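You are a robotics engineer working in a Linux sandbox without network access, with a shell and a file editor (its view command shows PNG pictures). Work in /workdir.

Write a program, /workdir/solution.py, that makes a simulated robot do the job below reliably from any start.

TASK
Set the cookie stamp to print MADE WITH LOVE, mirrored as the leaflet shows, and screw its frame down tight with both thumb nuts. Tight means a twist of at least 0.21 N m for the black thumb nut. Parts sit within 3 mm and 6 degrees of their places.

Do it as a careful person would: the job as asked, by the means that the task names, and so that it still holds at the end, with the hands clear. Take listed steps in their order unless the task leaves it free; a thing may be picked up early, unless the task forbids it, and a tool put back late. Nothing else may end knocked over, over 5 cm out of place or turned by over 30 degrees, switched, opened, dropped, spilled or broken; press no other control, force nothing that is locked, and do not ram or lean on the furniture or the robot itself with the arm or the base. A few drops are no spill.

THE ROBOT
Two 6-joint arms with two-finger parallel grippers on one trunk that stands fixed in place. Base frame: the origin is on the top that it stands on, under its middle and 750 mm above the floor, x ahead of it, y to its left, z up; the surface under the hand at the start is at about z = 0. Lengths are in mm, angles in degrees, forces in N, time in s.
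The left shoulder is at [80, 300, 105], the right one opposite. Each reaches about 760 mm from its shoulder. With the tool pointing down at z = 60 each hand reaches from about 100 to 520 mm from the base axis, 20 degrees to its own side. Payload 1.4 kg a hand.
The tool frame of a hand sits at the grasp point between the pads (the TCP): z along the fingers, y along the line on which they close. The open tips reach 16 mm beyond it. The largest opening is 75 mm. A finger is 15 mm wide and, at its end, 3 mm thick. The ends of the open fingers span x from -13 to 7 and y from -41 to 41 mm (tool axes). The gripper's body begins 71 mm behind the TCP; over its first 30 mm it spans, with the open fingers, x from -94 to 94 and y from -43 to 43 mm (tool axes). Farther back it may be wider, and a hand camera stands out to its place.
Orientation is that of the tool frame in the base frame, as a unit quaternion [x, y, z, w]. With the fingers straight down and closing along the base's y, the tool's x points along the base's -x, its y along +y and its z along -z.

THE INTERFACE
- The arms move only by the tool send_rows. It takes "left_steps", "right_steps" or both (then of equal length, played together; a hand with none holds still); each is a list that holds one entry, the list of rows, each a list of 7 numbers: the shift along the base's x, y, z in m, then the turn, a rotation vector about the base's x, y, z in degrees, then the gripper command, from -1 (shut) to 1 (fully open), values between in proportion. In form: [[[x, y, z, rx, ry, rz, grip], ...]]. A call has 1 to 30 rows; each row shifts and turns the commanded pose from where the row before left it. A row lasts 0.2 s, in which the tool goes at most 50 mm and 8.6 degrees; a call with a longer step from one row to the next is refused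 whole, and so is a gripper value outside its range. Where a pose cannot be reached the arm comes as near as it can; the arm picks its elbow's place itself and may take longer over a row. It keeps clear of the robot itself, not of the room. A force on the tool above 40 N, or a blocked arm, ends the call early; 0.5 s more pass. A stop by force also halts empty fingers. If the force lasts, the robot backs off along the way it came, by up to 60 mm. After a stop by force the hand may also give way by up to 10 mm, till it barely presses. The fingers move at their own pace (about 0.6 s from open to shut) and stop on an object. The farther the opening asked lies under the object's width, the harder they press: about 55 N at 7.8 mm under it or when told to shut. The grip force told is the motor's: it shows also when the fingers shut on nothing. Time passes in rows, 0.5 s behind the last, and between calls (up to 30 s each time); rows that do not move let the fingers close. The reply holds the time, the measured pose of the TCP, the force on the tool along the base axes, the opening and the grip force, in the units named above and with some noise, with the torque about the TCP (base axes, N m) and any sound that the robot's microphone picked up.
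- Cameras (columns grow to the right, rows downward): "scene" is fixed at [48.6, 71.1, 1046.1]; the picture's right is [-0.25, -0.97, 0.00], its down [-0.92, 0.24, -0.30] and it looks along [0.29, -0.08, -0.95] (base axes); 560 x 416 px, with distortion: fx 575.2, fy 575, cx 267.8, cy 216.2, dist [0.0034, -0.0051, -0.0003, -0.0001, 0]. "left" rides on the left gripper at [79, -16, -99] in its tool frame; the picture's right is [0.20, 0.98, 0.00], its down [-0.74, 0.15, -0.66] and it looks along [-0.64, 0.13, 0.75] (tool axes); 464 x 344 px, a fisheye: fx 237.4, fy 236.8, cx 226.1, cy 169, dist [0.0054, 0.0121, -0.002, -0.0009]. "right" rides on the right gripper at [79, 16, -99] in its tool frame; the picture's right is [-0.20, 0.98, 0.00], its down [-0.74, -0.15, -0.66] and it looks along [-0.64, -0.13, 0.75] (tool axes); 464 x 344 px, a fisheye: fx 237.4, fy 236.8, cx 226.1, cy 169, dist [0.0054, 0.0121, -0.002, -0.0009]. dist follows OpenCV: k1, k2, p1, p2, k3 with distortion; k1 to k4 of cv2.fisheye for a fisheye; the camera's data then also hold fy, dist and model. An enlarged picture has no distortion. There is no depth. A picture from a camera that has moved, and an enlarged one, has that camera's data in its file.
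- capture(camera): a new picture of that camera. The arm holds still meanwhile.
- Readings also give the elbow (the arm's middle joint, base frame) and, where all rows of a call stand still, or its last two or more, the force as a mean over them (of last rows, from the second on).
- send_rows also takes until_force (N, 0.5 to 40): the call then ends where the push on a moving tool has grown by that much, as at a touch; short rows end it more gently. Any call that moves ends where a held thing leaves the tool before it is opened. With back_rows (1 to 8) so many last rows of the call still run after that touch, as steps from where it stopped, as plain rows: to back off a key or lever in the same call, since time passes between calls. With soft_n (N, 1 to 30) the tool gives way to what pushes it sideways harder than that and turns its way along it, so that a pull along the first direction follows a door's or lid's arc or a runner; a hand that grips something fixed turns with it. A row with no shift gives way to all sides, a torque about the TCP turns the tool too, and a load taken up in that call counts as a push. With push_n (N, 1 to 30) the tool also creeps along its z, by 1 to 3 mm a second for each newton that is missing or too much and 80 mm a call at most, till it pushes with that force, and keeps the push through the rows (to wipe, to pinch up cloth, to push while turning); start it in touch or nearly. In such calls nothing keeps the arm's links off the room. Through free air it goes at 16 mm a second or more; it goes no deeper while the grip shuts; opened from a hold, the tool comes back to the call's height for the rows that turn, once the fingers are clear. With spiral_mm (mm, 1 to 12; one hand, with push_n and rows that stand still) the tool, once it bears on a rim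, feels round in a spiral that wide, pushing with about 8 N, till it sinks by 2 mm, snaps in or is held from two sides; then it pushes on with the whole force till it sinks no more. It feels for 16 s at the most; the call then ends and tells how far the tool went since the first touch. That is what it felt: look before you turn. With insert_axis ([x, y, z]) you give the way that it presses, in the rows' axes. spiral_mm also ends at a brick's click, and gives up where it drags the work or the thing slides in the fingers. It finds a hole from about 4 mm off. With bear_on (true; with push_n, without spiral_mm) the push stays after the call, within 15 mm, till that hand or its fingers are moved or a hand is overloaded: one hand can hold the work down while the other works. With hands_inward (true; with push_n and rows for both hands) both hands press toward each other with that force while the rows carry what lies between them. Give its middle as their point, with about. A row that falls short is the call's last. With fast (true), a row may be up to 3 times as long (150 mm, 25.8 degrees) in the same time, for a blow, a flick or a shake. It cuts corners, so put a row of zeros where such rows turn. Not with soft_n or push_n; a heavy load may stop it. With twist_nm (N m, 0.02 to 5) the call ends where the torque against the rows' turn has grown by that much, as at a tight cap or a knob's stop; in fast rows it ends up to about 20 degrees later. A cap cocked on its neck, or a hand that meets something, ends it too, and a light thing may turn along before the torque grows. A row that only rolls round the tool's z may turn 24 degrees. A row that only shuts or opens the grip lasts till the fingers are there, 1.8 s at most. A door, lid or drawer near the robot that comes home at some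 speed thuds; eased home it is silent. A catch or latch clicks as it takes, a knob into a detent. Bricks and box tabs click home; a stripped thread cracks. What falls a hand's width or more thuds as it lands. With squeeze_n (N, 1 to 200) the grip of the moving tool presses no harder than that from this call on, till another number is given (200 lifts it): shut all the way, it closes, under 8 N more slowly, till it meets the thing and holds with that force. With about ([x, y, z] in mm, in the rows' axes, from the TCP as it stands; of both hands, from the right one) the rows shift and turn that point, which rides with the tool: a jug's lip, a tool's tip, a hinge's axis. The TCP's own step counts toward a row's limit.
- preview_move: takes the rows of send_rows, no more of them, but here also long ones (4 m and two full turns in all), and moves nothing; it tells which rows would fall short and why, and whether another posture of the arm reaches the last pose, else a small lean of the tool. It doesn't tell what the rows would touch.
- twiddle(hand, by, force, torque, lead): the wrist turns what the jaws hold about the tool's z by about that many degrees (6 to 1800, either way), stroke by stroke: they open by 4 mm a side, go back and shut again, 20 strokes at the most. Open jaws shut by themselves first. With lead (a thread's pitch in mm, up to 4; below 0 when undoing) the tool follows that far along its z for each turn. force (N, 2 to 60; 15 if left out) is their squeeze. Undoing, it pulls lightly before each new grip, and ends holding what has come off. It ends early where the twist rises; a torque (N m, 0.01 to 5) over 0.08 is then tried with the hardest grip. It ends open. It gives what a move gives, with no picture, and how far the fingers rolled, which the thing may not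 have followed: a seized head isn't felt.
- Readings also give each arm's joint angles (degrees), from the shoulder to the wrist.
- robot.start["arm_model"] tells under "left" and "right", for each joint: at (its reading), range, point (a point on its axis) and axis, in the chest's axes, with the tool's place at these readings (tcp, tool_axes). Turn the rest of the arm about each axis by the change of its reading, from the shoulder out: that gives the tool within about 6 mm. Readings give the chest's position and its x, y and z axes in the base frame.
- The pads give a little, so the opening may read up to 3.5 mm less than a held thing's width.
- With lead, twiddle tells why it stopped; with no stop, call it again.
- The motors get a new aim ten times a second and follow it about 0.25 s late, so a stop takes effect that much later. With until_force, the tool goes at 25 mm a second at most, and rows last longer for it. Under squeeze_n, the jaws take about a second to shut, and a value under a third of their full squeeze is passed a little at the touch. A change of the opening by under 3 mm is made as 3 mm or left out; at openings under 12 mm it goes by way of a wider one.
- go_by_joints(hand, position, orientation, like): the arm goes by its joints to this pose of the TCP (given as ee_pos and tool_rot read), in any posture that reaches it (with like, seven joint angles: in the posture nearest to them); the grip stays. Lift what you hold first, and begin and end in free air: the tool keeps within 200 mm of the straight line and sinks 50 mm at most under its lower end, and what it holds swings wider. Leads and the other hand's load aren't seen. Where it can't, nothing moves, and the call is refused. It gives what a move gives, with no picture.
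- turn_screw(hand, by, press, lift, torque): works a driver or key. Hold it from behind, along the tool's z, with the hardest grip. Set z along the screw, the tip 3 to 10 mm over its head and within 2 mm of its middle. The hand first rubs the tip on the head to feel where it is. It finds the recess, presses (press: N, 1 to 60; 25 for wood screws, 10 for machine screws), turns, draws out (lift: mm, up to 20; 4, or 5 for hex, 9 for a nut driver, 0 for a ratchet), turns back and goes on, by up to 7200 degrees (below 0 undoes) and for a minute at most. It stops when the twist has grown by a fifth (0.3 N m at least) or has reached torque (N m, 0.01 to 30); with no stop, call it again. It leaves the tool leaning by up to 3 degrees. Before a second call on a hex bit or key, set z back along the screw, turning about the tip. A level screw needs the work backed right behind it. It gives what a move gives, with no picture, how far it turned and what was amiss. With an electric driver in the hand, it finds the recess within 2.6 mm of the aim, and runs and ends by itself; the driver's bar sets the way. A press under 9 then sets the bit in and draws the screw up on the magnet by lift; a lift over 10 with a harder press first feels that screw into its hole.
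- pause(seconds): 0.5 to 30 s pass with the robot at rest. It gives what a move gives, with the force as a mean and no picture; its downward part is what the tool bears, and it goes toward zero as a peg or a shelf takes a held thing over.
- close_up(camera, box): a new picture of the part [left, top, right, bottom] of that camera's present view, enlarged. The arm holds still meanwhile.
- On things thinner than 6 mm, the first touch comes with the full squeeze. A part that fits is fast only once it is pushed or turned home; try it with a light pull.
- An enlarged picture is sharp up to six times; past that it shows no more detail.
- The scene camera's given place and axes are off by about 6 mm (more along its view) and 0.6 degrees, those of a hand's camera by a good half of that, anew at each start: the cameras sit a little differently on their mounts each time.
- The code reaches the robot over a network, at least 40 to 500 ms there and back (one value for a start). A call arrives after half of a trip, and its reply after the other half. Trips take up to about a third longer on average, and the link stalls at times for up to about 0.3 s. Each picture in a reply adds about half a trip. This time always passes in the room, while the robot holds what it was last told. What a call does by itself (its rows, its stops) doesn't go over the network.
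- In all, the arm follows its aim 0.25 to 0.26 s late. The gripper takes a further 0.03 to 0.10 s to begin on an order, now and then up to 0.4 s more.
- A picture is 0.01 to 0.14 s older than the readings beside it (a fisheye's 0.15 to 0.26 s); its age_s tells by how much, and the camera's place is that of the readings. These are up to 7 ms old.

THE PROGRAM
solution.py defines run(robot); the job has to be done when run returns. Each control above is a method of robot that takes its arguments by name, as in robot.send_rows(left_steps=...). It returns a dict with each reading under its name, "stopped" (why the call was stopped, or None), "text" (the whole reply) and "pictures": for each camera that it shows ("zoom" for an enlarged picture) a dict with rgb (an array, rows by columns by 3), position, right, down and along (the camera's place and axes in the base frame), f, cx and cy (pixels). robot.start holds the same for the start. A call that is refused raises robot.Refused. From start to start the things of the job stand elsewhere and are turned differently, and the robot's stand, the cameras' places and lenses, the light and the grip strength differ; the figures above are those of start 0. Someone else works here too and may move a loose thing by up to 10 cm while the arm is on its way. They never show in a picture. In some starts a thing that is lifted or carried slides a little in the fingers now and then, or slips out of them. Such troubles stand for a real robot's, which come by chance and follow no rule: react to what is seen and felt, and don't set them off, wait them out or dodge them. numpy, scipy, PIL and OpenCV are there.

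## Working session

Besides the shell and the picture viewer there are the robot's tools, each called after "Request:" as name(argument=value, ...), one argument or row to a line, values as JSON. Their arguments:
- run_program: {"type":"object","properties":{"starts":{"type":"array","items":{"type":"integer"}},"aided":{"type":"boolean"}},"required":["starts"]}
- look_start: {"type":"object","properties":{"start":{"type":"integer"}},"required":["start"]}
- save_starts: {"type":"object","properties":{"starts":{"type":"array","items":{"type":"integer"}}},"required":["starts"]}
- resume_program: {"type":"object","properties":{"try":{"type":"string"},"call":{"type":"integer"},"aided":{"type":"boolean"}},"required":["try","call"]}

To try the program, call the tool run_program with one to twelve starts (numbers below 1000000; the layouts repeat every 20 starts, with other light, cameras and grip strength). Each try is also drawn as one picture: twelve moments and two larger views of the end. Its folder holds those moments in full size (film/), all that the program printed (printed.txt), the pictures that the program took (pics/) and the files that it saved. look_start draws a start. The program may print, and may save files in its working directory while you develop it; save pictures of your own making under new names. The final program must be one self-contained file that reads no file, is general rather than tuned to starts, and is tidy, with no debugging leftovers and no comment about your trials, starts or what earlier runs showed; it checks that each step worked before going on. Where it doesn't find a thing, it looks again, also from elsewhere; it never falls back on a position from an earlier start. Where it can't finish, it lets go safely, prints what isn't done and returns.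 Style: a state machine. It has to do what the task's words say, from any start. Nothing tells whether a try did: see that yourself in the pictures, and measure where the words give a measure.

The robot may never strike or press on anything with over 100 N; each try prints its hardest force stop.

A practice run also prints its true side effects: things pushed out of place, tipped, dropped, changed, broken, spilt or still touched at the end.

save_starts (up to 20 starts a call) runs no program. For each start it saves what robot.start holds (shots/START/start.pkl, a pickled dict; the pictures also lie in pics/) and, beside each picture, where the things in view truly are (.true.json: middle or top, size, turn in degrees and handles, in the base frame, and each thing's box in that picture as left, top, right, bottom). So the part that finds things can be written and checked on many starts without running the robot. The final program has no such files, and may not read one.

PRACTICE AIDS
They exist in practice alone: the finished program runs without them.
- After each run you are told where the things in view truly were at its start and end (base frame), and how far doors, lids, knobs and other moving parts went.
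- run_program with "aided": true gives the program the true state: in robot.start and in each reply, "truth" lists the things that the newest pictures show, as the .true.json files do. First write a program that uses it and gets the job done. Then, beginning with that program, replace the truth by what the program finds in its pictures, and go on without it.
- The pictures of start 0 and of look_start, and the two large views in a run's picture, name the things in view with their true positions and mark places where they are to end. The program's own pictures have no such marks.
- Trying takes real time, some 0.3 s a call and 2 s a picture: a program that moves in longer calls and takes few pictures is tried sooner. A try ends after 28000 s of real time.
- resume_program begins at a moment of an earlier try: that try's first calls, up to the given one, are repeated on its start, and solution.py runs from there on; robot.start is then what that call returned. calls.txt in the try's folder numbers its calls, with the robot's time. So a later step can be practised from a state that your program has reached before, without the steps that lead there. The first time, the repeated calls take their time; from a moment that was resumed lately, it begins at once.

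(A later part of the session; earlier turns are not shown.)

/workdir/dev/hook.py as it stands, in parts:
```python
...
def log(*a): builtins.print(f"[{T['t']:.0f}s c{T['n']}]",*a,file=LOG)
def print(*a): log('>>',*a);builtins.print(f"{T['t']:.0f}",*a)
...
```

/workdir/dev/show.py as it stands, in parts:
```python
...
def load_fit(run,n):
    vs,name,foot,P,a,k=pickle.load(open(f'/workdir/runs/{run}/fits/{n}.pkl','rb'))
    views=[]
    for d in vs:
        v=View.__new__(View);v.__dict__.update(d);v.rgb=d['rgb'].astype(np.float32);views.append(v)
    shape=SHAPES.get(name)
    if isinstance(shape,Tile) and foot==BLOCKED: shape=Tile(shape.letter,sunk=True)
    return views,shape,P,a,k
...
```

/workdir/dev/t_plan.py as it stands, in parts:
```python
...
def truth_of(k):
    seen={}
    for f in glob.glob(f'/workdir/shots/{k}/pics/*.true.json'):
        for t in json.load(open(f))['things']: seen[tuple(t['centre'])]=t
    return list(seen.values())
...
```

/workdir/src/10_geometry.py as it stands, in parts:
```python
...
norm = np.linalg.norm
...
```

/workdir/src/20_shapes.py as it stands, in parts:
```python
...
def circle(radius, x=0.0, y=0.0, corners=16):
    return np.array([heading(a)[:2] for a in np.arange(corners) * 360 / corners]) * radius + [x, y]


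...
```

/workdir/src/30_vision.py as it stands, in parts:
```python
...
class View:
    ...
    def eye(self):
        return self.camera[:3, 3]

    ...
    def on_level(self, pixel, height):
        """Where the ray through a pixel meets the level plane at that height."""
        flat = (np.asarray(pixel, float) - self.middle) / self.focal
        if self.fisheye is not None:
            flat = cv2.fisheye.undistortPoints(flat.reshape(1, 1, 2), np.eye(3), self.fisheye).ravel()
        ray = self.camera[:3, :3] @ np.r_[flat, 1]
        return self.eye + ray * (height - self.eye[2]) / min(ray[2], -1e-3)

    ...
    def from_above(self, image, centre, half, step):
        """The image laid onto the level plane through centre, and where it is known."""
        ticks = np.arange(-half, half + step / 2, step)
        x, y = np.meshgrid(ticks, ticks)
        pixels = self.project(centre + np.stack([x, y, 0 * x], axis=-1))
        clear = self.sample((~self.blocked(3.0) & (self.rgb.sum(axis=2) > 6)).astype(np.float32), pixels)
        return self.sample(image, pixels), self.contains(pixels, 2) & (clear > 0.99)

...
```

```bash
cd /workdir
cat > dev/t_black.py <<'E'
import sys; sys.path.insert(0,'/workdir/dev')
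from show import *
from t_plan import truth_of
import re,os
def black_spots(view):
    step, half = 2.0, 280
    centre = view.on_level(view.middle, 15)
    plan, known = view.from_above(np.log(view.rgb + 10), centre, half, step)
    bright = np.where(known, plan.max(axis=2), np.nan).astype(np.float32)
    core = cv2.dilate(cv2.blur(np.nan_to_num(bright + np.ptp(plan, axis=2)*.5, nan=9), (3, 3)), cv2.getStructuringElement(cv2.MORPH_ELLIPSE, (7, 7)))
    soft = cv2.blur(np.nan_to_num(bright, nan=50), (3, 3))
    around = np.sort([np.roll(soft, np.round(o).astype(int), (0, 1)) for o in circle(26 / step, corners=10)], axis=0)
    score = np.where(around[5]<9, around[1] - core, 0).astype(np.float32)
    peaks = np.argwhere((score == cv2.dilate(score, np.ones((13, 13), np.uint8))) & (score > 0.05))
    return [(score[v, u], centre + [u * step - half, v * step - half, 0]) for v, u in peaks]
for run in sorted(glob.glob('/workdir/runs/01[2-6]_*')):
    if not os.path.exists(run+'/log.txt'): continue
    ns=re.findall(r'overviews # (\d+)',open(run+'/log.txt').read());k=int(run.split('start')[1])
    if len(ns)<3: continue
    nuts=[np.array(t['centre']) for t in truth_of(k) if 'nut' in t['name']];blk=[np.array(t['centre']) for t in truth_of(k) if 'block' in t['name']][0]
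    views=load_fit(os.path.basename(run),ns[2])[0];found=[]
    for v in views:
        found+=[(s,p) for s,p in black_spots(v) if 120<p[0]<640 and abs(p[1])<620 and norm((p-blk)[:2])>75 and v.eye[2]-p[2]>.45*norm(v.eye-p)]
    found.sort(key=lambda x:-x[0]);out=[];seen=[]
    for s,p in found:
        if any(norm(p-o)<20 for o in seen): continue
        seen.append(p);d=min(norm((p-n)[:2]) for n in nuts)
        out.append(f'[{s:.2f} {d:.0f}mm]' if d<25 else f'{s:.2f}({p[0]:.0f},{p[1]:.0f})')
    print(run[-11:],len(out),*out[:7])
E
python dev/t_black.py
```

```text
/012_start1 21 [0.95 11mm] 0.44(441,-420) 0.41(335,-417) 0.29(406,132) 0.25(409,-363) 0.21(396,-289) 0.21(570,-93)
/012_start2 30 [0.92 8mm] [0.67 7mm] 0.54(371,144) 0.49(299,146) 0.48(261,146) 0.22(217,-456) 0.21(329,134)
/013_start1 22 [0.93 9mm] 0.46(442,-422) 0.38(336,-416) 0.34(407,133) 0.32(574,-94) 0.28(400,-288) [0.24 3mm]
/013_start2 26 [0.95 10mm] [0.69 7mm] 0.52(369,147) 0.48(265,149) 0.24(329,153) 0.22(413,153) 0.20(218,-455)
/013_start3 16 [0.91 15mm] [0.73 12mm] 0.48(437,123) 0.22(132,-274) 0.21(335,-605) 0.21(375,-299) 0.21(435,-399)
/014_start0 18 [0.88 11mm] [0.64 10mm] 0.28(565,-218) 0.26(377,-620) 0.25(593,-98) 0.22(571,-184) 0.19(395,-280)
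/014_start2 22 [0.93 9mm] [0.67 8mm] 0.36(571,-127) 0.21(567,33) 0.20(218,-456) 0.20(366,-217) 0.19(366,-520)
/014_start3 16 [0.88 14mm] [0.58 5mm] 0.29(332,-598) 0.27(138,-274) 0.24(382,-620) 0.17(339,-405) 0.14(566,-136)
/015_start0 15 [0.89 11mm] [0.65 9mm] 0.35(443,-412) 0.30(589,-101) 0.23(129,-269) 0.21(337,-406) 0.20(409,-350)
/015_start2 23 [0.94 9mm] [0.66 2mm] 0.38(570,-125) 0.20(576,-91) 0.18(367,-519) 0.17(568,35) 0.17(457,-161)
/015_start3 14 [0.89 14mm] [0.57 16mm] 0.26(141,-271) 0.22(330,-602) 0.17(343,-404) 0.15(409,-360) 0.15(567,-137)
/016_start1 23 [0.93 7mm] 0.46(335,-416) 0.37(439,-418) [0.34 3mm] 0.28(572,-94) 0.28(400,-290) 0.27(403,129)
016_start18 19 [0.85 16mm] [0.64 12mm] 0.43(408,-359) 0.30(334,-545) 0.26(406,-581) 0.23(248,-507) 0.21(532,-425)
/016_start3 16 [0.90 13mm] [0.75 14mm] 0.43(431,120) 0.27(138,-274) 0.22(340,-403) 0.20(434,-401) 0.20(566,-138)
/016_start5 24 [0.93 6mm] [0.92 6mm] 0.31(311,147) 0.29(377,133) 0.28(258,-465) 0.23(596,-111) 0.23(328,-497)
/016_start6 17 [0.78 5mm] [0.77 7mm] 0.40(400,-337) 0.26(628,-49) 0.25(396,-179) 0.25(506,-53) 0.22(338,-537)
/016_start9 22 [0.83 24mm] [0.78 10mm] [0.53 15mm] 0.38(233,-510) 0.26(129,-282) 0.21(329,-546) 0.20(383,-572)
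```

```bash
cd /workdir; ls; wc -l src/*.py
```

```text
data
dev
pics
runs
shots
solution.py
src
start0
view
   16 src/00_head.py
   89 src/10_geometry.py
  222 src/20_shapes.py
  244 src/30_vision.py
   59 src/40_kinematics.py
   45 src/45_room.py
  262 src/50_arm.py
   49 src/60_calibration.py
  149 src/65_finding.py
  171 src/70_cell.py
  116 src/75_planning.py
  173 src/80_survey.py
  247 src/85_handling.py
  235 src/90_job.py
 2077 total
```

```bash
cd /workdir; cat src/00_head.py src/10_geometry.py src/20_shapes.py
```

```text
"""Sets the cookie stamp to print MADE WITH LOVE and screws its frame down."""

import contextlib
import copy
import itertools
import math
from collections import Counter
from dataclasses import dataclass, field
from functools import cache, cached_property, partial

import cv2
import numpy as np
from scipy.optimize import least_squares
from scipy.spatial import ConvexHull
from scipy.spatial.transform import Rotation

# ----------------------------------------------------------------------------------------------
# Poses: 4 x 4 matrices, lengths in mm, angles in degrees
# ----------------------------------------------------------------------------------------------

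inv = np.linalg.inv
norm = np.linalg.norm


def pose(rotation, position=(0, 0, 0)):
    out = np.eye(4)
    out[:3, :3] = rotation
    out[:3, 3] = position
    return out


def shift(x, y, z):
    return pose(np.eye(3), (x, y, z))


def turn(rx, ry, rz):
    """The pose that turns by a rotation vector."""
    return pose(cv2.Rodrigues(np.radians(np.array([rx, ry, rz], float)))[0])


def spin(angle):
    return turn(0, 0, angle)


def displacement(six):
    return shift(*six[:3]) @ turn(*six[3:])


def rotation_vector(matrix):
    return Rotation.from_matrix(matrix[:3, :3]).as_rotvec(degrees=True)


def difference(a, b):
    """Shift and turn that lead from pose a to pose b, in the axes of a."""
    relative = inv(a) @ b
    return np.r_[relative[:3, 3], rotation_vector(relative)]


def apply(matrix, points):
    return np.asarray(points, float) @ matrix[:3, :3].T + matrix[:3, 3]


def wrap(angle, period=360.0):
    return (angle + period / 2) % period - period / 2


def bearing(vector):
    return math.degrees(math.atan2(vector[1], vector[0]))


def heading(angle):
    return np.array([math.cos(math.radians(angle)), math.sin(math.radians(angle)), 0.0])


def yaw_of(matrix):
    return bearing(matrix[:3, 0])


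def lean_of(matrix):
    """Angle between the pose's z and the vertical."""
    return math.degrees(math.acos(np.clip(matrix[2, 2], -1, 1)))


def levelled(matrix):
    return shift(*matrix[:3, 3]) @ spin(yaw_of(matrix))


def apart(a, b):
    """Level distance between two poses."""
    return norm(a[:2, 3] - b[:2, 3])


def nearest_turn(place, like, symmetry):
    """The same place of a symmetric thing, turned about its z to lie nearest to another pose."""
    return min((place @ spin(angle) for angle in range(0, 360, symmetry)), key=lambda other: -other[:3, 0] @ like[:3, 0])


def raised(tool, rise):
    """The tool pose moved up, though never along the line on which the fingers close."""
    up = np.array([0, 0, 1]) - tool[2, 1] * tool[:3, 1]
    return shift(*up * rise / up[2]) @ tool


DOWN = turn(0, 180, 0)  # the tool pointing down, its camera toward -x

# ----------------------------------------------------------------------------------------------
# The shapes of things. "parts" gives convex pieces with a label, in the order to paint them in.
# "edges" names the borders between labels that show in a picture, with the tint that falls from
# the inside to the outside (None: any change). "solids" are what a hand has to keep clear of.
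# WAY_IN holds heights above a part's seat: where it enters, how far above that it hovers first,
# below which it is surely in, and where it comes to rest.
# ----------------------------------------------------------------------------------------------

BLOCKED = 255  # the label of what hides other things, and has no edges to go by
PINK, WOOD, DARK = (1, -2, 1), (0.5, 0.7, -1.2), (-0.5, -0.4, 0)
NOT_PINK, NOT_WOOD = (-1, 2, -1), (-0.5, -0.7, 1.2)


def rectangle(half_x, half_y, x=0.0, y=0.0):
    return np.array([[-1, -1], [1, -1], [1, 1], [-1, 1]]) * [half_x, half_y] + [x, y]


def circle(radius, x=0.0, y=0.0, corners=16):
    return np.array([heading(a)[:2] for a in np.arange(corners) * 360 / corners]) * radius + [x, y]


def prism(polygon, *heights):
    return np.vstack([np.c_[polygon, np.full(len(polygon), float(z))] for z in heights])


def rims(half_x, half_y, half_width, *heights):
    """Four walls along the sides of a rectangle."""
    return [prism(wall, *heights) for side in (-1, 1)
            for wall in (rectangle(half_width, half_y + half_width, side * half_x, 0),
                         rectangle(half_x + half_width, half_width, 0, side * half_y))]


@dataclass(eq=False)
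class Grasp:
    tool: np.ndarray  # in the axes of the thing
    width: float
    exact: bool  # fit for setting the thing into its place


def pinch(point, yaw, tilt, depth, forward=0.0):
    """A tool pose that closes along y turned by yaw, with the fingertips so deep past the point."""
    return shift(*point) @ spin(yaw) @ turn(0, tilt, 0) @ DOWN @ shift(forward, 0, depth - Fingers.TIP)


class Slab:
    """Something flat that lies on the table, with the origin in the middle of its underside."""

    spacing = 3.0

    def __init__(self, name, outline, height, tint, solids):
        self.name, self.outline, self.height, self.solids = name, outline, height, solids
        self.edges = {(1, 0): tint}

    def parts(self, eye):
        return [(prism(self.outline, 0, self.height), 1)]


TRAY = Slab("tray", rectangle(135, 87.5), 6.0, DARK, [prism(rectangle(135, 87.5), 0, 4), *rims(132, 84.5, 3, 0, 9)])
BOARD = Slab("board", rectangle(115, 100), 10.0, WOOD, [prism(rectangle(115, 100), 0, 10)])


class Leaflet:
    """Origin in the middle of its lower edge, z up the sheet, x through it."""

    name = "leaflet"
    LEAN, HALF_WIDTH, LENGTH = 30.5, 211.0, 304.0
    solids = [prism(rectangle(40, HALF_WIDTH, 40, 0), 0, LENGTH)]
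    edges = {(1, 0): None}
    spacing = 4.0

    def parts(self, eye):
        return [(prism(rectangle(0, self.HALF_WIDTH), 0, self.LENGTH), 1)]


class Block:
    """Origin in the middle of its top, x along the rows."""

    name = "block"
    HEIGHT, POCKET_DEPTH, STUD_HEIGHT, STUD_X = 28.0, 9.0, 16.0, 92.0
    OUTLINE = rectangle(110, 62.5)
    POCKETS = [(21.5 * (column - 1.5), 34.0 * (1 - row)) for row in range(3) for column in range(4)]
    FIGURE = [rectangle(9.5, 9.5, x, y) for x, y in POCKETS] + [OUTLINE]
    edges = {(3, 2): NOT_WOOD, (2, 0): WOOD, (2, 1): None, (4, 2): NOT_WOOD, (1, 0): WOOD}
    spacing = 2.0

    def __init__(self, load=()):
        studs = [np.vstack([prism(circle(3, x), 0, self.STUD_HEIGHT - 1), prism(circle(2, x), self.STUD_HEIGHT)])
                 for x in (-self.STUD_X, self.STUD_X)]
        self.solids, self.load = [prism(self.OUTLINE, -self.HEIGHT, 0), *studs], load

    def parts(self, eye):
        return ([(self.solids[0], 1), (prism(self.OUTLINE, 0), 2)]
                + [(prism(pocket, 0), 3) for pocket in self.FIGURE[:-1]] + [(stud, 4) for stud in self.solids[1:]]
                + [(hull, BLOCKED) for hull in self.load])


class Fingers:
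    """Both fingers in the tool's axes."""

    TIP = 16.0
    # z, back edge, front edge, inner face and outer face (both from half the gap)
    SECTIONS = [(16, -4.5, 7, -0.06, 2.83), (-8, -25.75, 6.7, 0.3, 7.3), (-38, -60, 7, 0, 23), (-60, -94, 7, 0, 27)]
    edges = {(1, 0): DARK}
    spacing = 0.7

    def __init__(self, gap):
        self.pieces = [np.array([[x, side * (gap / 2 + y), z] for z, *sizes in pair
                                 for x in sizes[:2] for y in sizes[2:]], float)
                       for pair in zip(self.SECTIONS, self.SECTIONS[1:]) for side in (-1, 1)]

    def parts(self, eye):
        return [(piece, BLOCKED) for piece in self.pieces[2:]] + [(piece, 1) for piece in self.pieces[:2]]


class Frame:
    """Origin in the middle of its plate's top, x toward an ear."""

    name = "frame"
    THICKNESS, WALL_HEIGHT, WALL_X, WALL_Y = 2.0, 19.0, 51.3, 54.5
    SQUEEZE, SYMMETRY, RESTS = 55, 180, [np.eye(4)]
    WAY_IN = (15, 20, 10, 0)
    FIGURE = [rectangle(42.6, 7.57, 0, y) for y in (-34, 0, 34)]
    EARS = [np.array([[50, -31.3], [50, 31.3], [106.1, 13.1], [106.1, -13.1]]) * [side, 1] for side in (-1, 1)]
    edges = {(3, 1): WOOD, (2, 0): NOT_WOOD, (4, 2): WOOD}
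    spacing = 1.5

    def __init__(self):
        self.walls = rims(self.WALL_X, self.WALL_Y, 2, -self.THICKNESS, self.WALL_HEIGHT)
        self.solids = self.walls + [prism(plate, -self.THICKNESS, 0)
                                    for plate in (rectangle(self.WALL_X, self.WALL_Y), *self.EARS)]
        self.grasps = [Grasp(pinch((x * side, y * side, self.WALL_HEIGHT), yaw + flip, tilt, 12 - abs(tilt) / 10), 3, True)
                       for x, y, yaw in ((0, self.WALL_Y, 0), (self.WALL_X, 0, 90))
                       for side in (-1, 1) for flip in (0, 180) for tilt in (0, -10, -20, 10)]

    def parts(self, eye):
        return ([(prism(ear, 0), 2) for ear in self.EARS] + [(prism(rectangle(self.WALL_X, self.WALL_Y), 0), 1)]
                + [(prism(slot, 0), 3) for slot in self.FIGURE]
                + [(prism(circle(3.4, x), 0), 4) for x in (-Block.STUD_X, Block.STUD_X)]
                + [(wall, BLOCKED) for wall in self.walls])


class Nut:
    """Origin in the middle of its top, x toward a lobe."""

    name = "thumb nut"
    HEIGHT, KNOB, WIDTH = 15.0, 11.6, 24.4
    SQUEEZE, SYMMETRY = 30, 60
    WAY_IN = (13.5, 18, 10, 6)
    RESTS = [np.eye(4), *(turn(0, 90, 0) @ spin(lobe) for lobe in range(0, 360, 30)), turn(180, 0, 0)]
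    LOBES = [np.array([[0, 0]] + [heading(lobe + angle)[:2] * radius for angle, radius in
                                  ((-30, 12.04), (-10, 13.52), (-4, 13.9), (4, 13.9), (10, 13.52), (30, 12.04))])
             for lobe in range(0, 360, 60)]
    edges = {(1, 0): DARK, (2, 0): DARK, (2, 1): None, (3, 2): DARK}
    spacing = 0.8

    def __init__(self):
        self.solids = [prism(circle(14), -self.KNOB, 0), prism(circle(9), -self.HEIGHT, -self.KNOB)]
        self.grasps = [Grasp(pinch((0, 0, -4 - 2 * (abs(tilt) > 60)), yaw, tilt, 4.5), 28 if yaw % 60 else self.WIDTH,
                             yaw % 60 == 0 and abs(tilt) <= 10)
                       for yaw in range(0, 360, 30) for tilt in range(-180, 180, 10) if yaw % 60 == 0 or abs(tilt) > 40]

    def parts(self, eye):
        hub = [(self.solids[1], BLOCKED)]
        knob = [(prism(lobe, -self.KNOB, 0), 1) for lobe in self.LOBES]
        if eye[2] < 0:
            return knob + hub
        return hub + knob + [(prism(lobe, 0), 2) for lobe in self.LOBES] + [(prism(circle(3.54), 0), 3)]


class Tile:
    """Origin in the middle of its sole, x along the row, y toward the top of its letter."""

    FOOT_TOP, HEAD_TOP, HEIGHT = 9.1, 21.1, 24.2
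    SQUEEZE = 25
    WAY_IN = (7.5, 24, 4.5, 0)
    RESTS = [np.eye(4), turn(0, 90.5, 0), turn(0, -90.5, 0), turn(100, 0, 0), turn(-100, 0, 0), turn(180, 0, 0)]
    FOOT = np.vstack([prism(rectangle(7.5, 7.5), 0), prism(rectangle(9, 9), 2, FOOT_TOP)])
    HEAD = prism(rectangle(8.85, 6.85), FOOT_TOP, HEAD_TOP)
    FACE = prism(rectangle(6.8, 5.8), HEAD_TOP, HEIGHT)  # the room that any letter takes
    # The mirrored letters as seen from above: lines through x, y, x, y and so on.
    STROKES = {
        "A": [(-5.2, -4.7, 0, 4.7, 5.2, -4.7), (-3.5, -1.6, 3.5, -1.6)],
        "D": [(4.7, 4.7, 0, 4.7, -3.2, 3.3, -4.5, 0, -3.2, -3.3, 0, -4.7, 4.7, -4.7, 4.7, 4.7)],
        "E": [(-4.7, 4.7, 4.7, 4.7, 4.7, -4.7, -4.7, -4.7), (4.7, 0, -2.6, 0)],
        "F": [(-4.7, 4.7, 4.7, 4.7, 4.7, -4.7), (4.7, 0, -2.6, 0)],
        "H": [(-4.7, 4.7, -4.7, -4.7), (4.7, 4.7, 4.7, -4.7), (-4.7, 0, 4.7, 0)],
        "I": [(0, 4.7, 0, -4.7)],
        "K": [(4.7, 4.7, 4.7, -4.7), (4.7, -0.7, -4.6, 4.7), (1.5, 1, -4.6, -4.7)],
        "L": [(4.2, 4.7, 4.2, -4.7, -4.2, -4.7)],
        "M": [(-5.8, -4.7, -5.8, 4.7, 0, -1.3, 5.8, 4.7, 5.8, -4.7)],
        "O": [(5.2, 0, 3.7, 3.3, 0, 4.7, -3.7, 3.3, -5.2, 0, -3.7, -3.3, 0, -4.7, 3.7, -3.3, 5.2, 0)],
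        "T": [(-5.2, 4.7, 5.2, 4.7), (0, 4.7, 0, -4.7)],
        "V": [(-5.2, 4.7, 0, -4.7, 5.2, 4.7)],
        "Y": [(-5.2, 4.7, 0, 0, 5.2, 4.7), (0, 0, 0, -4.7)],
    }
    edges = {(1, 0): PINK, (2, 0): PINK, (3, 0): PINK, (4, 0): PINK, (2, 1): None, (4, 3): None,
             (5, 4): NOT_PINK, (6, 4): NOT_PINK}
    spacing = 0.7

    def __init__(self, letter=None, sunk=False):
        self.solids = [self.HEAD, self.FACE] if sunk else [self.FOOT, self.HEAD, self.FACE]
        self.foot_label = BLOCKED if sunk else 1
        self.letter, self.name = letter, f"tile {letter or 'with its letter hidden'}"
        self.SYMMETRY = 180 if letter in ("H", "I", "O", None) else 360
        lines = [np.reshape(line, (-1, 2)) for line in self.STROKES.get(letter, [])]
        strokes = [np.vstack([circle(1.05, *a, 8), circle(1.05, *b, 8)]) for line in lines for a, b in zip(line, line[1:])]
        self.sides = [(prism(stroke, self.HEAD_TOP, self.HEIGHT), 5) for stroke in strokes] or [(self.FACE, BLOCKED)]
        self.tops = [(prism(stroke, self.HEIGHT), 6) for stroke in strokes]
        around = range(-180, 180, 10)
        self.grasps = (
            [Grasp(pinch((0, 0, 17 + max(tilt / 20, -tilt / 10)), yaw, tilt, 4, 1.5), 13.7, True)
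             for yaw in (0, 180) for tilt in range(-30, 21, 10)]
            + [Grasp(pinch((0, 0, 12), yaw, tilt, 2.5, -2), 17.8, False) for yaw in (-90, 90) for tilt in around]
            + [Grasp(pinch((0, 0, 6.5), yaw, tilt, 2.5, -2), 18.0, False) for yaw in (0, 180) for tilt in around
               if abs(tilt) > 30])

    def parts(self, eye):
        foot = [(self.FOOT, self.foot_label)] + [(self.FOOT[-4:], 2)] * int(eye[2] > self.FOOT_TOP)
        head = [(self.HEAD, 3)] + [(self.HEAD[-4:], 4)] * int(eye[2] > self.HEAD_TOP)
        if eye[2] > self.HEIGHT:
            return foot + head + self.sides + self.tops
        return self.sides + (foot + head if eye[2] > self.FOOT_TOP else head + foot)
```

```bash
cd /workdir; cat src/30_vision.py
```

```text
# ----------------------------------------------------------------------------------------------
# Pictures, and fitting shapes to their edges
# ----------------------------------------------------------------------------------------------


class View:
    """A picture with the pose of its camera and the things known to stand in the way."""

    def __init__(self, picture, camera, blockers=()):
        self.rgb = cv2.GaussianBlur(picture["rgb"].astype(np.float32), (0, 0), 0.7)
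        self.camera = camera
        self.focal = np.array([picture["f"], picture.get("fy", picture["f"])], float)
        self.middle = np.array([picture["cx"], picture["cy"]], float)
        self.fisheye = np.array(picture["dist"][:4], float) if picture.get("model") == "fisheye" else None
        self.size = np.array(self.rgb.shape[1::-1])
        self.blockers = list(blockers)

    @property
    def eye(self):
        return self.camera[:3, 3]

    def project(self, points):
        local = (np.asarray(points, float) - self.eye) @ self.camera[:3, :3]
        if self.fisheye is None:
            return local[..., :2] / np.maximum(local[..., 2:], 5.0) * self.focal + self.middle
        off_axis = norm(local[..., :2], axis=-1, keepdims=True) + 1e-9
        angle = np.minimum(np.arctan2(off_axis, local[..., 2:]), 1.5)
        angle = angle * np.polyval(np.r_[self.fisheye[::-1], 1], angle ** 2)
        return local[..., :2] / off_axis * angle * self.focal + self.middle

    def on_level(self, pixel, height):
        """Where the ray through a pixel meets the level plane at that height."""
        flat = (np.asarray(pixel, float) - self.middle) / self.focal
        if self.fisheye is not None:
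            flat = cv2.fisheye.undistortPoints(flat.reshape(1, 1, 2), np.eye(3), self.fisheye).ravel()
        ray = self.camera[:3, :3] @ np.r_[flat, 1]
        return self.eye + ray * (height - self.eye[2]) / min(ray[2], -1e-3)

    def scale(self, point):
        """Pixels for each mm at that point."""
        steps = self.project(point + np.vstack([np.zeros(3), self.camera[:3, :2].T]))
        return norm(steps[1:] - steps[0], axis=1).mean()

    def contains(self, pixels, border=0):
        return np.all((pixels >= border) & (pixels <= self.size - 1 - border), axis=-1)

    def sample(self, image, pixels):
        pixels = pixels.astype(np.float32)
        return cv2.remap(image, pixels[..., 0], pixels[..., 1], cv2.INTER_LINEAR, borderMode=cv2.BORDER_REPLICATE)

    def masked(self, hulls):
        other = copy.copy(self)
        other.blockers = self.blockers + hulls
        return other

    def blocked(self, grow=1.0):
        """Mask of the pixels that the blockers hide, widened by so many mm."""
        mask = np.zeros(self.rgb.shape[:2], np.uint8)
        for points in self.blockers:
            hull = cv2.convexHull(np.round(self.project(points)).astype(np.int32))
            cv2.fillConvexPoly(mask, hull, 1)
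            width = 2 * grow * self.focal[0] / norm(points.mean(axis=0) - self.eye)
            cv2.polylines(mask, [hull], True, 1, int(max(1, round(width))))
        return mask > 0

    def from_above(self, image, centre, half, step):
        """The image laid onto the level plane through centre, and where it is known."""
        ticks = np.arange(-half, half + step / 2, step)
        x, y = np.meshgrid(ticks, ticks)
        pixels = self.project(centre + np.stack([x, y, 0 * x], axis=-1))
        clear = self.sample((~self.blocked(3.0) & (self.rgb.sum(axis=2) > 6)).astype(np.float32), pixels)
        return self.sample(image, pixels), self.contains(pixels, 2) & (clear > 0.99)

    def tint(self, weights):
        return self.rgb @ np.array(weights, np.float32)

    def share(self, weights):
        """A tint as a share of the brightness."""
        return self.tint(weights) / (self.rgb.sum(axis=2) + 20)


@dataclass
class Fit:
    pose: np.ndarray
    support: float  # share of the visible outline that lies on edges of the picture
    count: int  # points of the outline that were visible


def paint(view, parts, place):
    """Label picture of convex parts, later ones over earlier ones, and each part's outline."""
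    labels = np.zeros(view.rgb.shape[:2], np.uint8)
    outlines = []
    for points, label in parts:
        pixels = np.clip(view.project(apply(place, points)), -5000, 5000)
        order = cv2.convexHull(pixels.astype(np.float32), returnPoints=False).ravel()
        cv2.fillConvexPoly(labels, np.round(pixels[order] * 16).astype(np.int32), label, shift=4)
        outlines.append((points[order], label))
    return labels, outlines


def outline_points(view, parts, place, edges, hidden, spacing):
    """Points on the visible borders between labels, their outward normals and their kind."""
    labels, outlines = paint(view, parts, place)
    labels[hidden] = BLOCKED
    first = np.vstack([corners for corners, _ in outlines])
    second = np.vstack([np.roll(corners, -1, axis=0) for corners, _ in outlines])
    owner = np.concatenate([[label] * len(corners) for corners, label in outlines])
    ends = np.r_[0, np.cumsum(norm(second - first, axis=1))]
    marks = np.arange(spacing / 2, ends[-1], spacing)
    side = np.searchsorted(ends, marks) - 1
    along = (second - first)[side] / np.diff(ends)[side, None]
    points = first[side] + along * (marks - ends[side])[:, None]
    pixels = view.project(apply(place, points))
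    tangents = view.project(apply(place, points + 0.1 * along)) - pixels
    normals = tangents[:, ::-1] * [1, -1] / (norm(tangents, axis=1, keepdims=True) + 1e-9)

    def label_at(offset):
        u, v = np.clip(np.round(pixels + offset * normals), 0, view.size - 1).astype(int).T
        return labels[v, u].astype(int)

    inner, outer, beyond = label_at(-1.5), label_at(1.8), label_at(3.0)
    kind = np.full(len(points), -1)
    for index, (inside, outside) in enumerate(edges):
        kind[(owner[side] == inside) & (inner == inside) & (outer == outside) & (beyond == outside)] = index
    keep = (kind >= 0) & view.contains(pixels, 4)
    return points[keep], normals[keep], kind[keep]


def find_edges(view, pixels, normals, kind, edges, reach):
    """Offset in pixels of the best edge along each normal, and how clear that edge is."""
    step = max(0.5, reach / 16)
    offsets = np.arange(-math.ceil(reach / step) - 3, math.ceil(reach / step) + 4) * step
    across = pixels[:, None] + offsets[None, :, None] * normals[:, None]
    sideways = (normals[:, ::-1] * [1, -1])[:, None]
    colours = sum(view.sample(view.rgb, across + k * sideways) for k in (-1.5, 0, 1.5)) / 3
    fall = (colours[:, :-2] - colours[:, 2:]) / (2 * step)
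    slope = norm(fall, axis=2) / 1.5
    for index, tint in enumerate(edges.values()):
        if tint is not None:
            slope[kind == index] = np.maximum(fall[kind == index] @ np.array(tint, np.float32), 0)
    offsets = offsets[1:-1]
    peaks = (slope[:, 1:-1] >= slope[:, :-2]) & (slope[:, 1:-1] >= slope[:, 2:])
    merit = np.sqrt(slope[:, 1:-1]) * peaks * np.exp(-0.5 * (offsets[1:-1] / reach) ** 2)
    best = merit.argmax(axis=1) + 1
    rows = np.arange(len(best))
    near = np.abs(offsets - offsets[best, None]) <= max(2.0, 2 * step)
    mass = np.maximum(slope - 0.6 * slope[rows, best, None], 0) * near + 1e-9
    clarity = np.clip((slope[rows, best] - 1.2) / 3.0, 0, 1) * (merit[rows, best - 1] > 0)
    return (mass @ offsets) / mass.sum(axis=1), clarity


def fit_shape(views, shape, guess, sigma, reaches, prior=None, axes=np.eye(3)):
    """Moves a shape till its outline lies on the edges of the pictures.

    sigma tells how far it may stray from the prior pose (three shifts and three turns in the given
    axes), reaches how many mm to search for edges in each round.
    """
    prior = guess if prior is None else prior
    place = guess.copy()
    hidden = [view.blocked() for view in views]
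    into_axes = np.kron(np.eye(2), axes.T @ prior[:3, :3]) / np.asarray(sigma, float)[:, None]
    stiffness = into_axes.T @ into_axes
    support, count = 0.0, 0
    for reach in reaches:
        seen = []
        for view, mask in zip(views, hidden):
            parts = shape.parts(apply(inv(place), view.eye))
            points, normals, kind = outline_points(view, parts, place, shape.edges, mask, shape.spacing)
            if len(points) < 6:
                continue
            world = apply(place, points)
            pixels = view.project(world)
            pixel_reach = max(2.0, reach * view.scale(np.median(world, axis=0)))
            offsets, clarity = find_edges(view, pixels, normals, kind, shape.edges, pixel_reach)
            jacobian = np.stack([np.sum((view.project(apply(place @ displacement(nudge), points)) - pixels)
                                        * normals, axis=1) / 0.05 for nudge in np.eye(6) * 0.05], axis=1)
            tolerance = max(0.9, 0.13 * view.scale(np.median(world, axis=0)))
            seen.append((jacobian, offsets, clarity, np.full(len(points), pixel_reach), np.full(len(points), tolerance)))
        if not seen:
            return Fit(place, 0.0, 0)
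        jacobian, offsets, clarity, pixel_reach, tolerance = (np.concatenate(x) for x in zip(*seen))
        strayed = difference(prior, place)
        change = np.zeros(6)
        for narrow in (1.0, 0.6, 0.4, 0.25, 0.2):
            width = np.maximum(pixel_reach * narrow, tolerance)
            weight = clarity / (1 + ((offsets - jacobian @ change) / width) ** 2) ** 2
            weight *= min(1.0, 60 / len(offsets)) / (0.5 * width) ** 2
            change = np.linalg.solve(jacobian.T @ (jacobian * weight[:, None]) + stiffness,
                                     jacobian.T @ (offsets * weight) - stiffness @ strayed)
        place = place @ displacement(change)
        on_edge = (np.abs(offsets - jacobian @ change) < 1.5 * tolerance) & (clarity > 0.3)
        support, count = float(on_edge.mean()), len(offsets)
    return Fit(place, support, count)


def best_fit(views, shape, guesses, sigma, reaches, good_enough=1.0, **options):
    """The best supported of the fits from several guesses."""
    best = Fit(np.eye(4), -1.0, 0)
    for guess in guesses:
        fit = fit_shape(views, shape, guess, sigma, reaches, **options)
        best = max(best, fit, key=lambda each: each.support * min(1.0, each.count / 30))
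        if best.support >= good_enough:
            break
    return best


def search_flat(views, polygons, centre, half, count=3):
    """Likely level poses of a flat figure that looks the same when turned half round.

    The pictures are laid onto the level plane through centre, and the figure's sides are matched
    with the edges of the same direction there.
    """
    step = 2.0
    strength, known = 0, 0
    for view in views:
        plan, valid = view.from_above(np.log(view.rgb + 25), centre, half, step / 2)
        gx, gy = (cv2.Sobel(plan, cv2.CV_32F, *order, scale=1 / 8) for order in ((1, 0), (0, 1)))
        doubled = ((gx + 1j * gy) ** 2).sum(axis=2)
        doubled = doubled / (np.abs(doubled) + 0.04 ** 2)
        valid = cv2.erode(valid.astype(np.uint8), np.ones((5, 5), np.uint8))
        strength, known = strength + doubled * valid, known + valid
    strength = strength / np.maximum(known, 1)
    channels = [cv2.GaussianBlur(part.astype(np.float32), (0, 0), 1.2)[::2, ::2].copy()
                for part in (strength.real, strength.imag)]
    sides = [(a, b) for polygon in polygons for a, b in zip(polygon, np.roll(polygon, -1, axis=0))]
    points = np.vstack([np.linspace(a, b, int(norm(b - a)) + 1) for a, b in sides])
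    angles = np.concatenate([[bearing(b - a) + 90] * (int(norm(b - a)) + 1) for a, b in sides])
    radius = int(norm(points, axis=1).max() / step) + 1
    found = []
    for yaw in range(-180, 0, 2):
        u, v = np.round(points @ spin(yaw)[:2, :2].T / step).astype(int).T + radius
        score = 0
        for channel, wave in zip(channels, (np.cos, np.sin)):
            kernel = np.zeros((2 * radius + 1, 2 * radius + 1), np.float32)
            np.add.at(kernel, (v, u), wave(np.radians(2 * (angles + yaw))) / len(points))
            score = score + cv2.filter2D(channel, -1, kernel, borderType=cv2.BORDER_CONSTANT)
        _, best, _, (u, v) = cv2.minMaxLoc(score)
        found.append((best, shift(*(centre + [u * step - half, v * step - half, 0])) @ spin(yaw)))
    chosen = []
    for _, place in sorted(found, key=lambda item: -item[0]):
        if all(apart(place, other) > 8 or abs(wrap(yaw_of(place) - yaw_of(other), 180)) > 8 for other in chosen):
            chosen.append(place)
    return chosen[:count]
```

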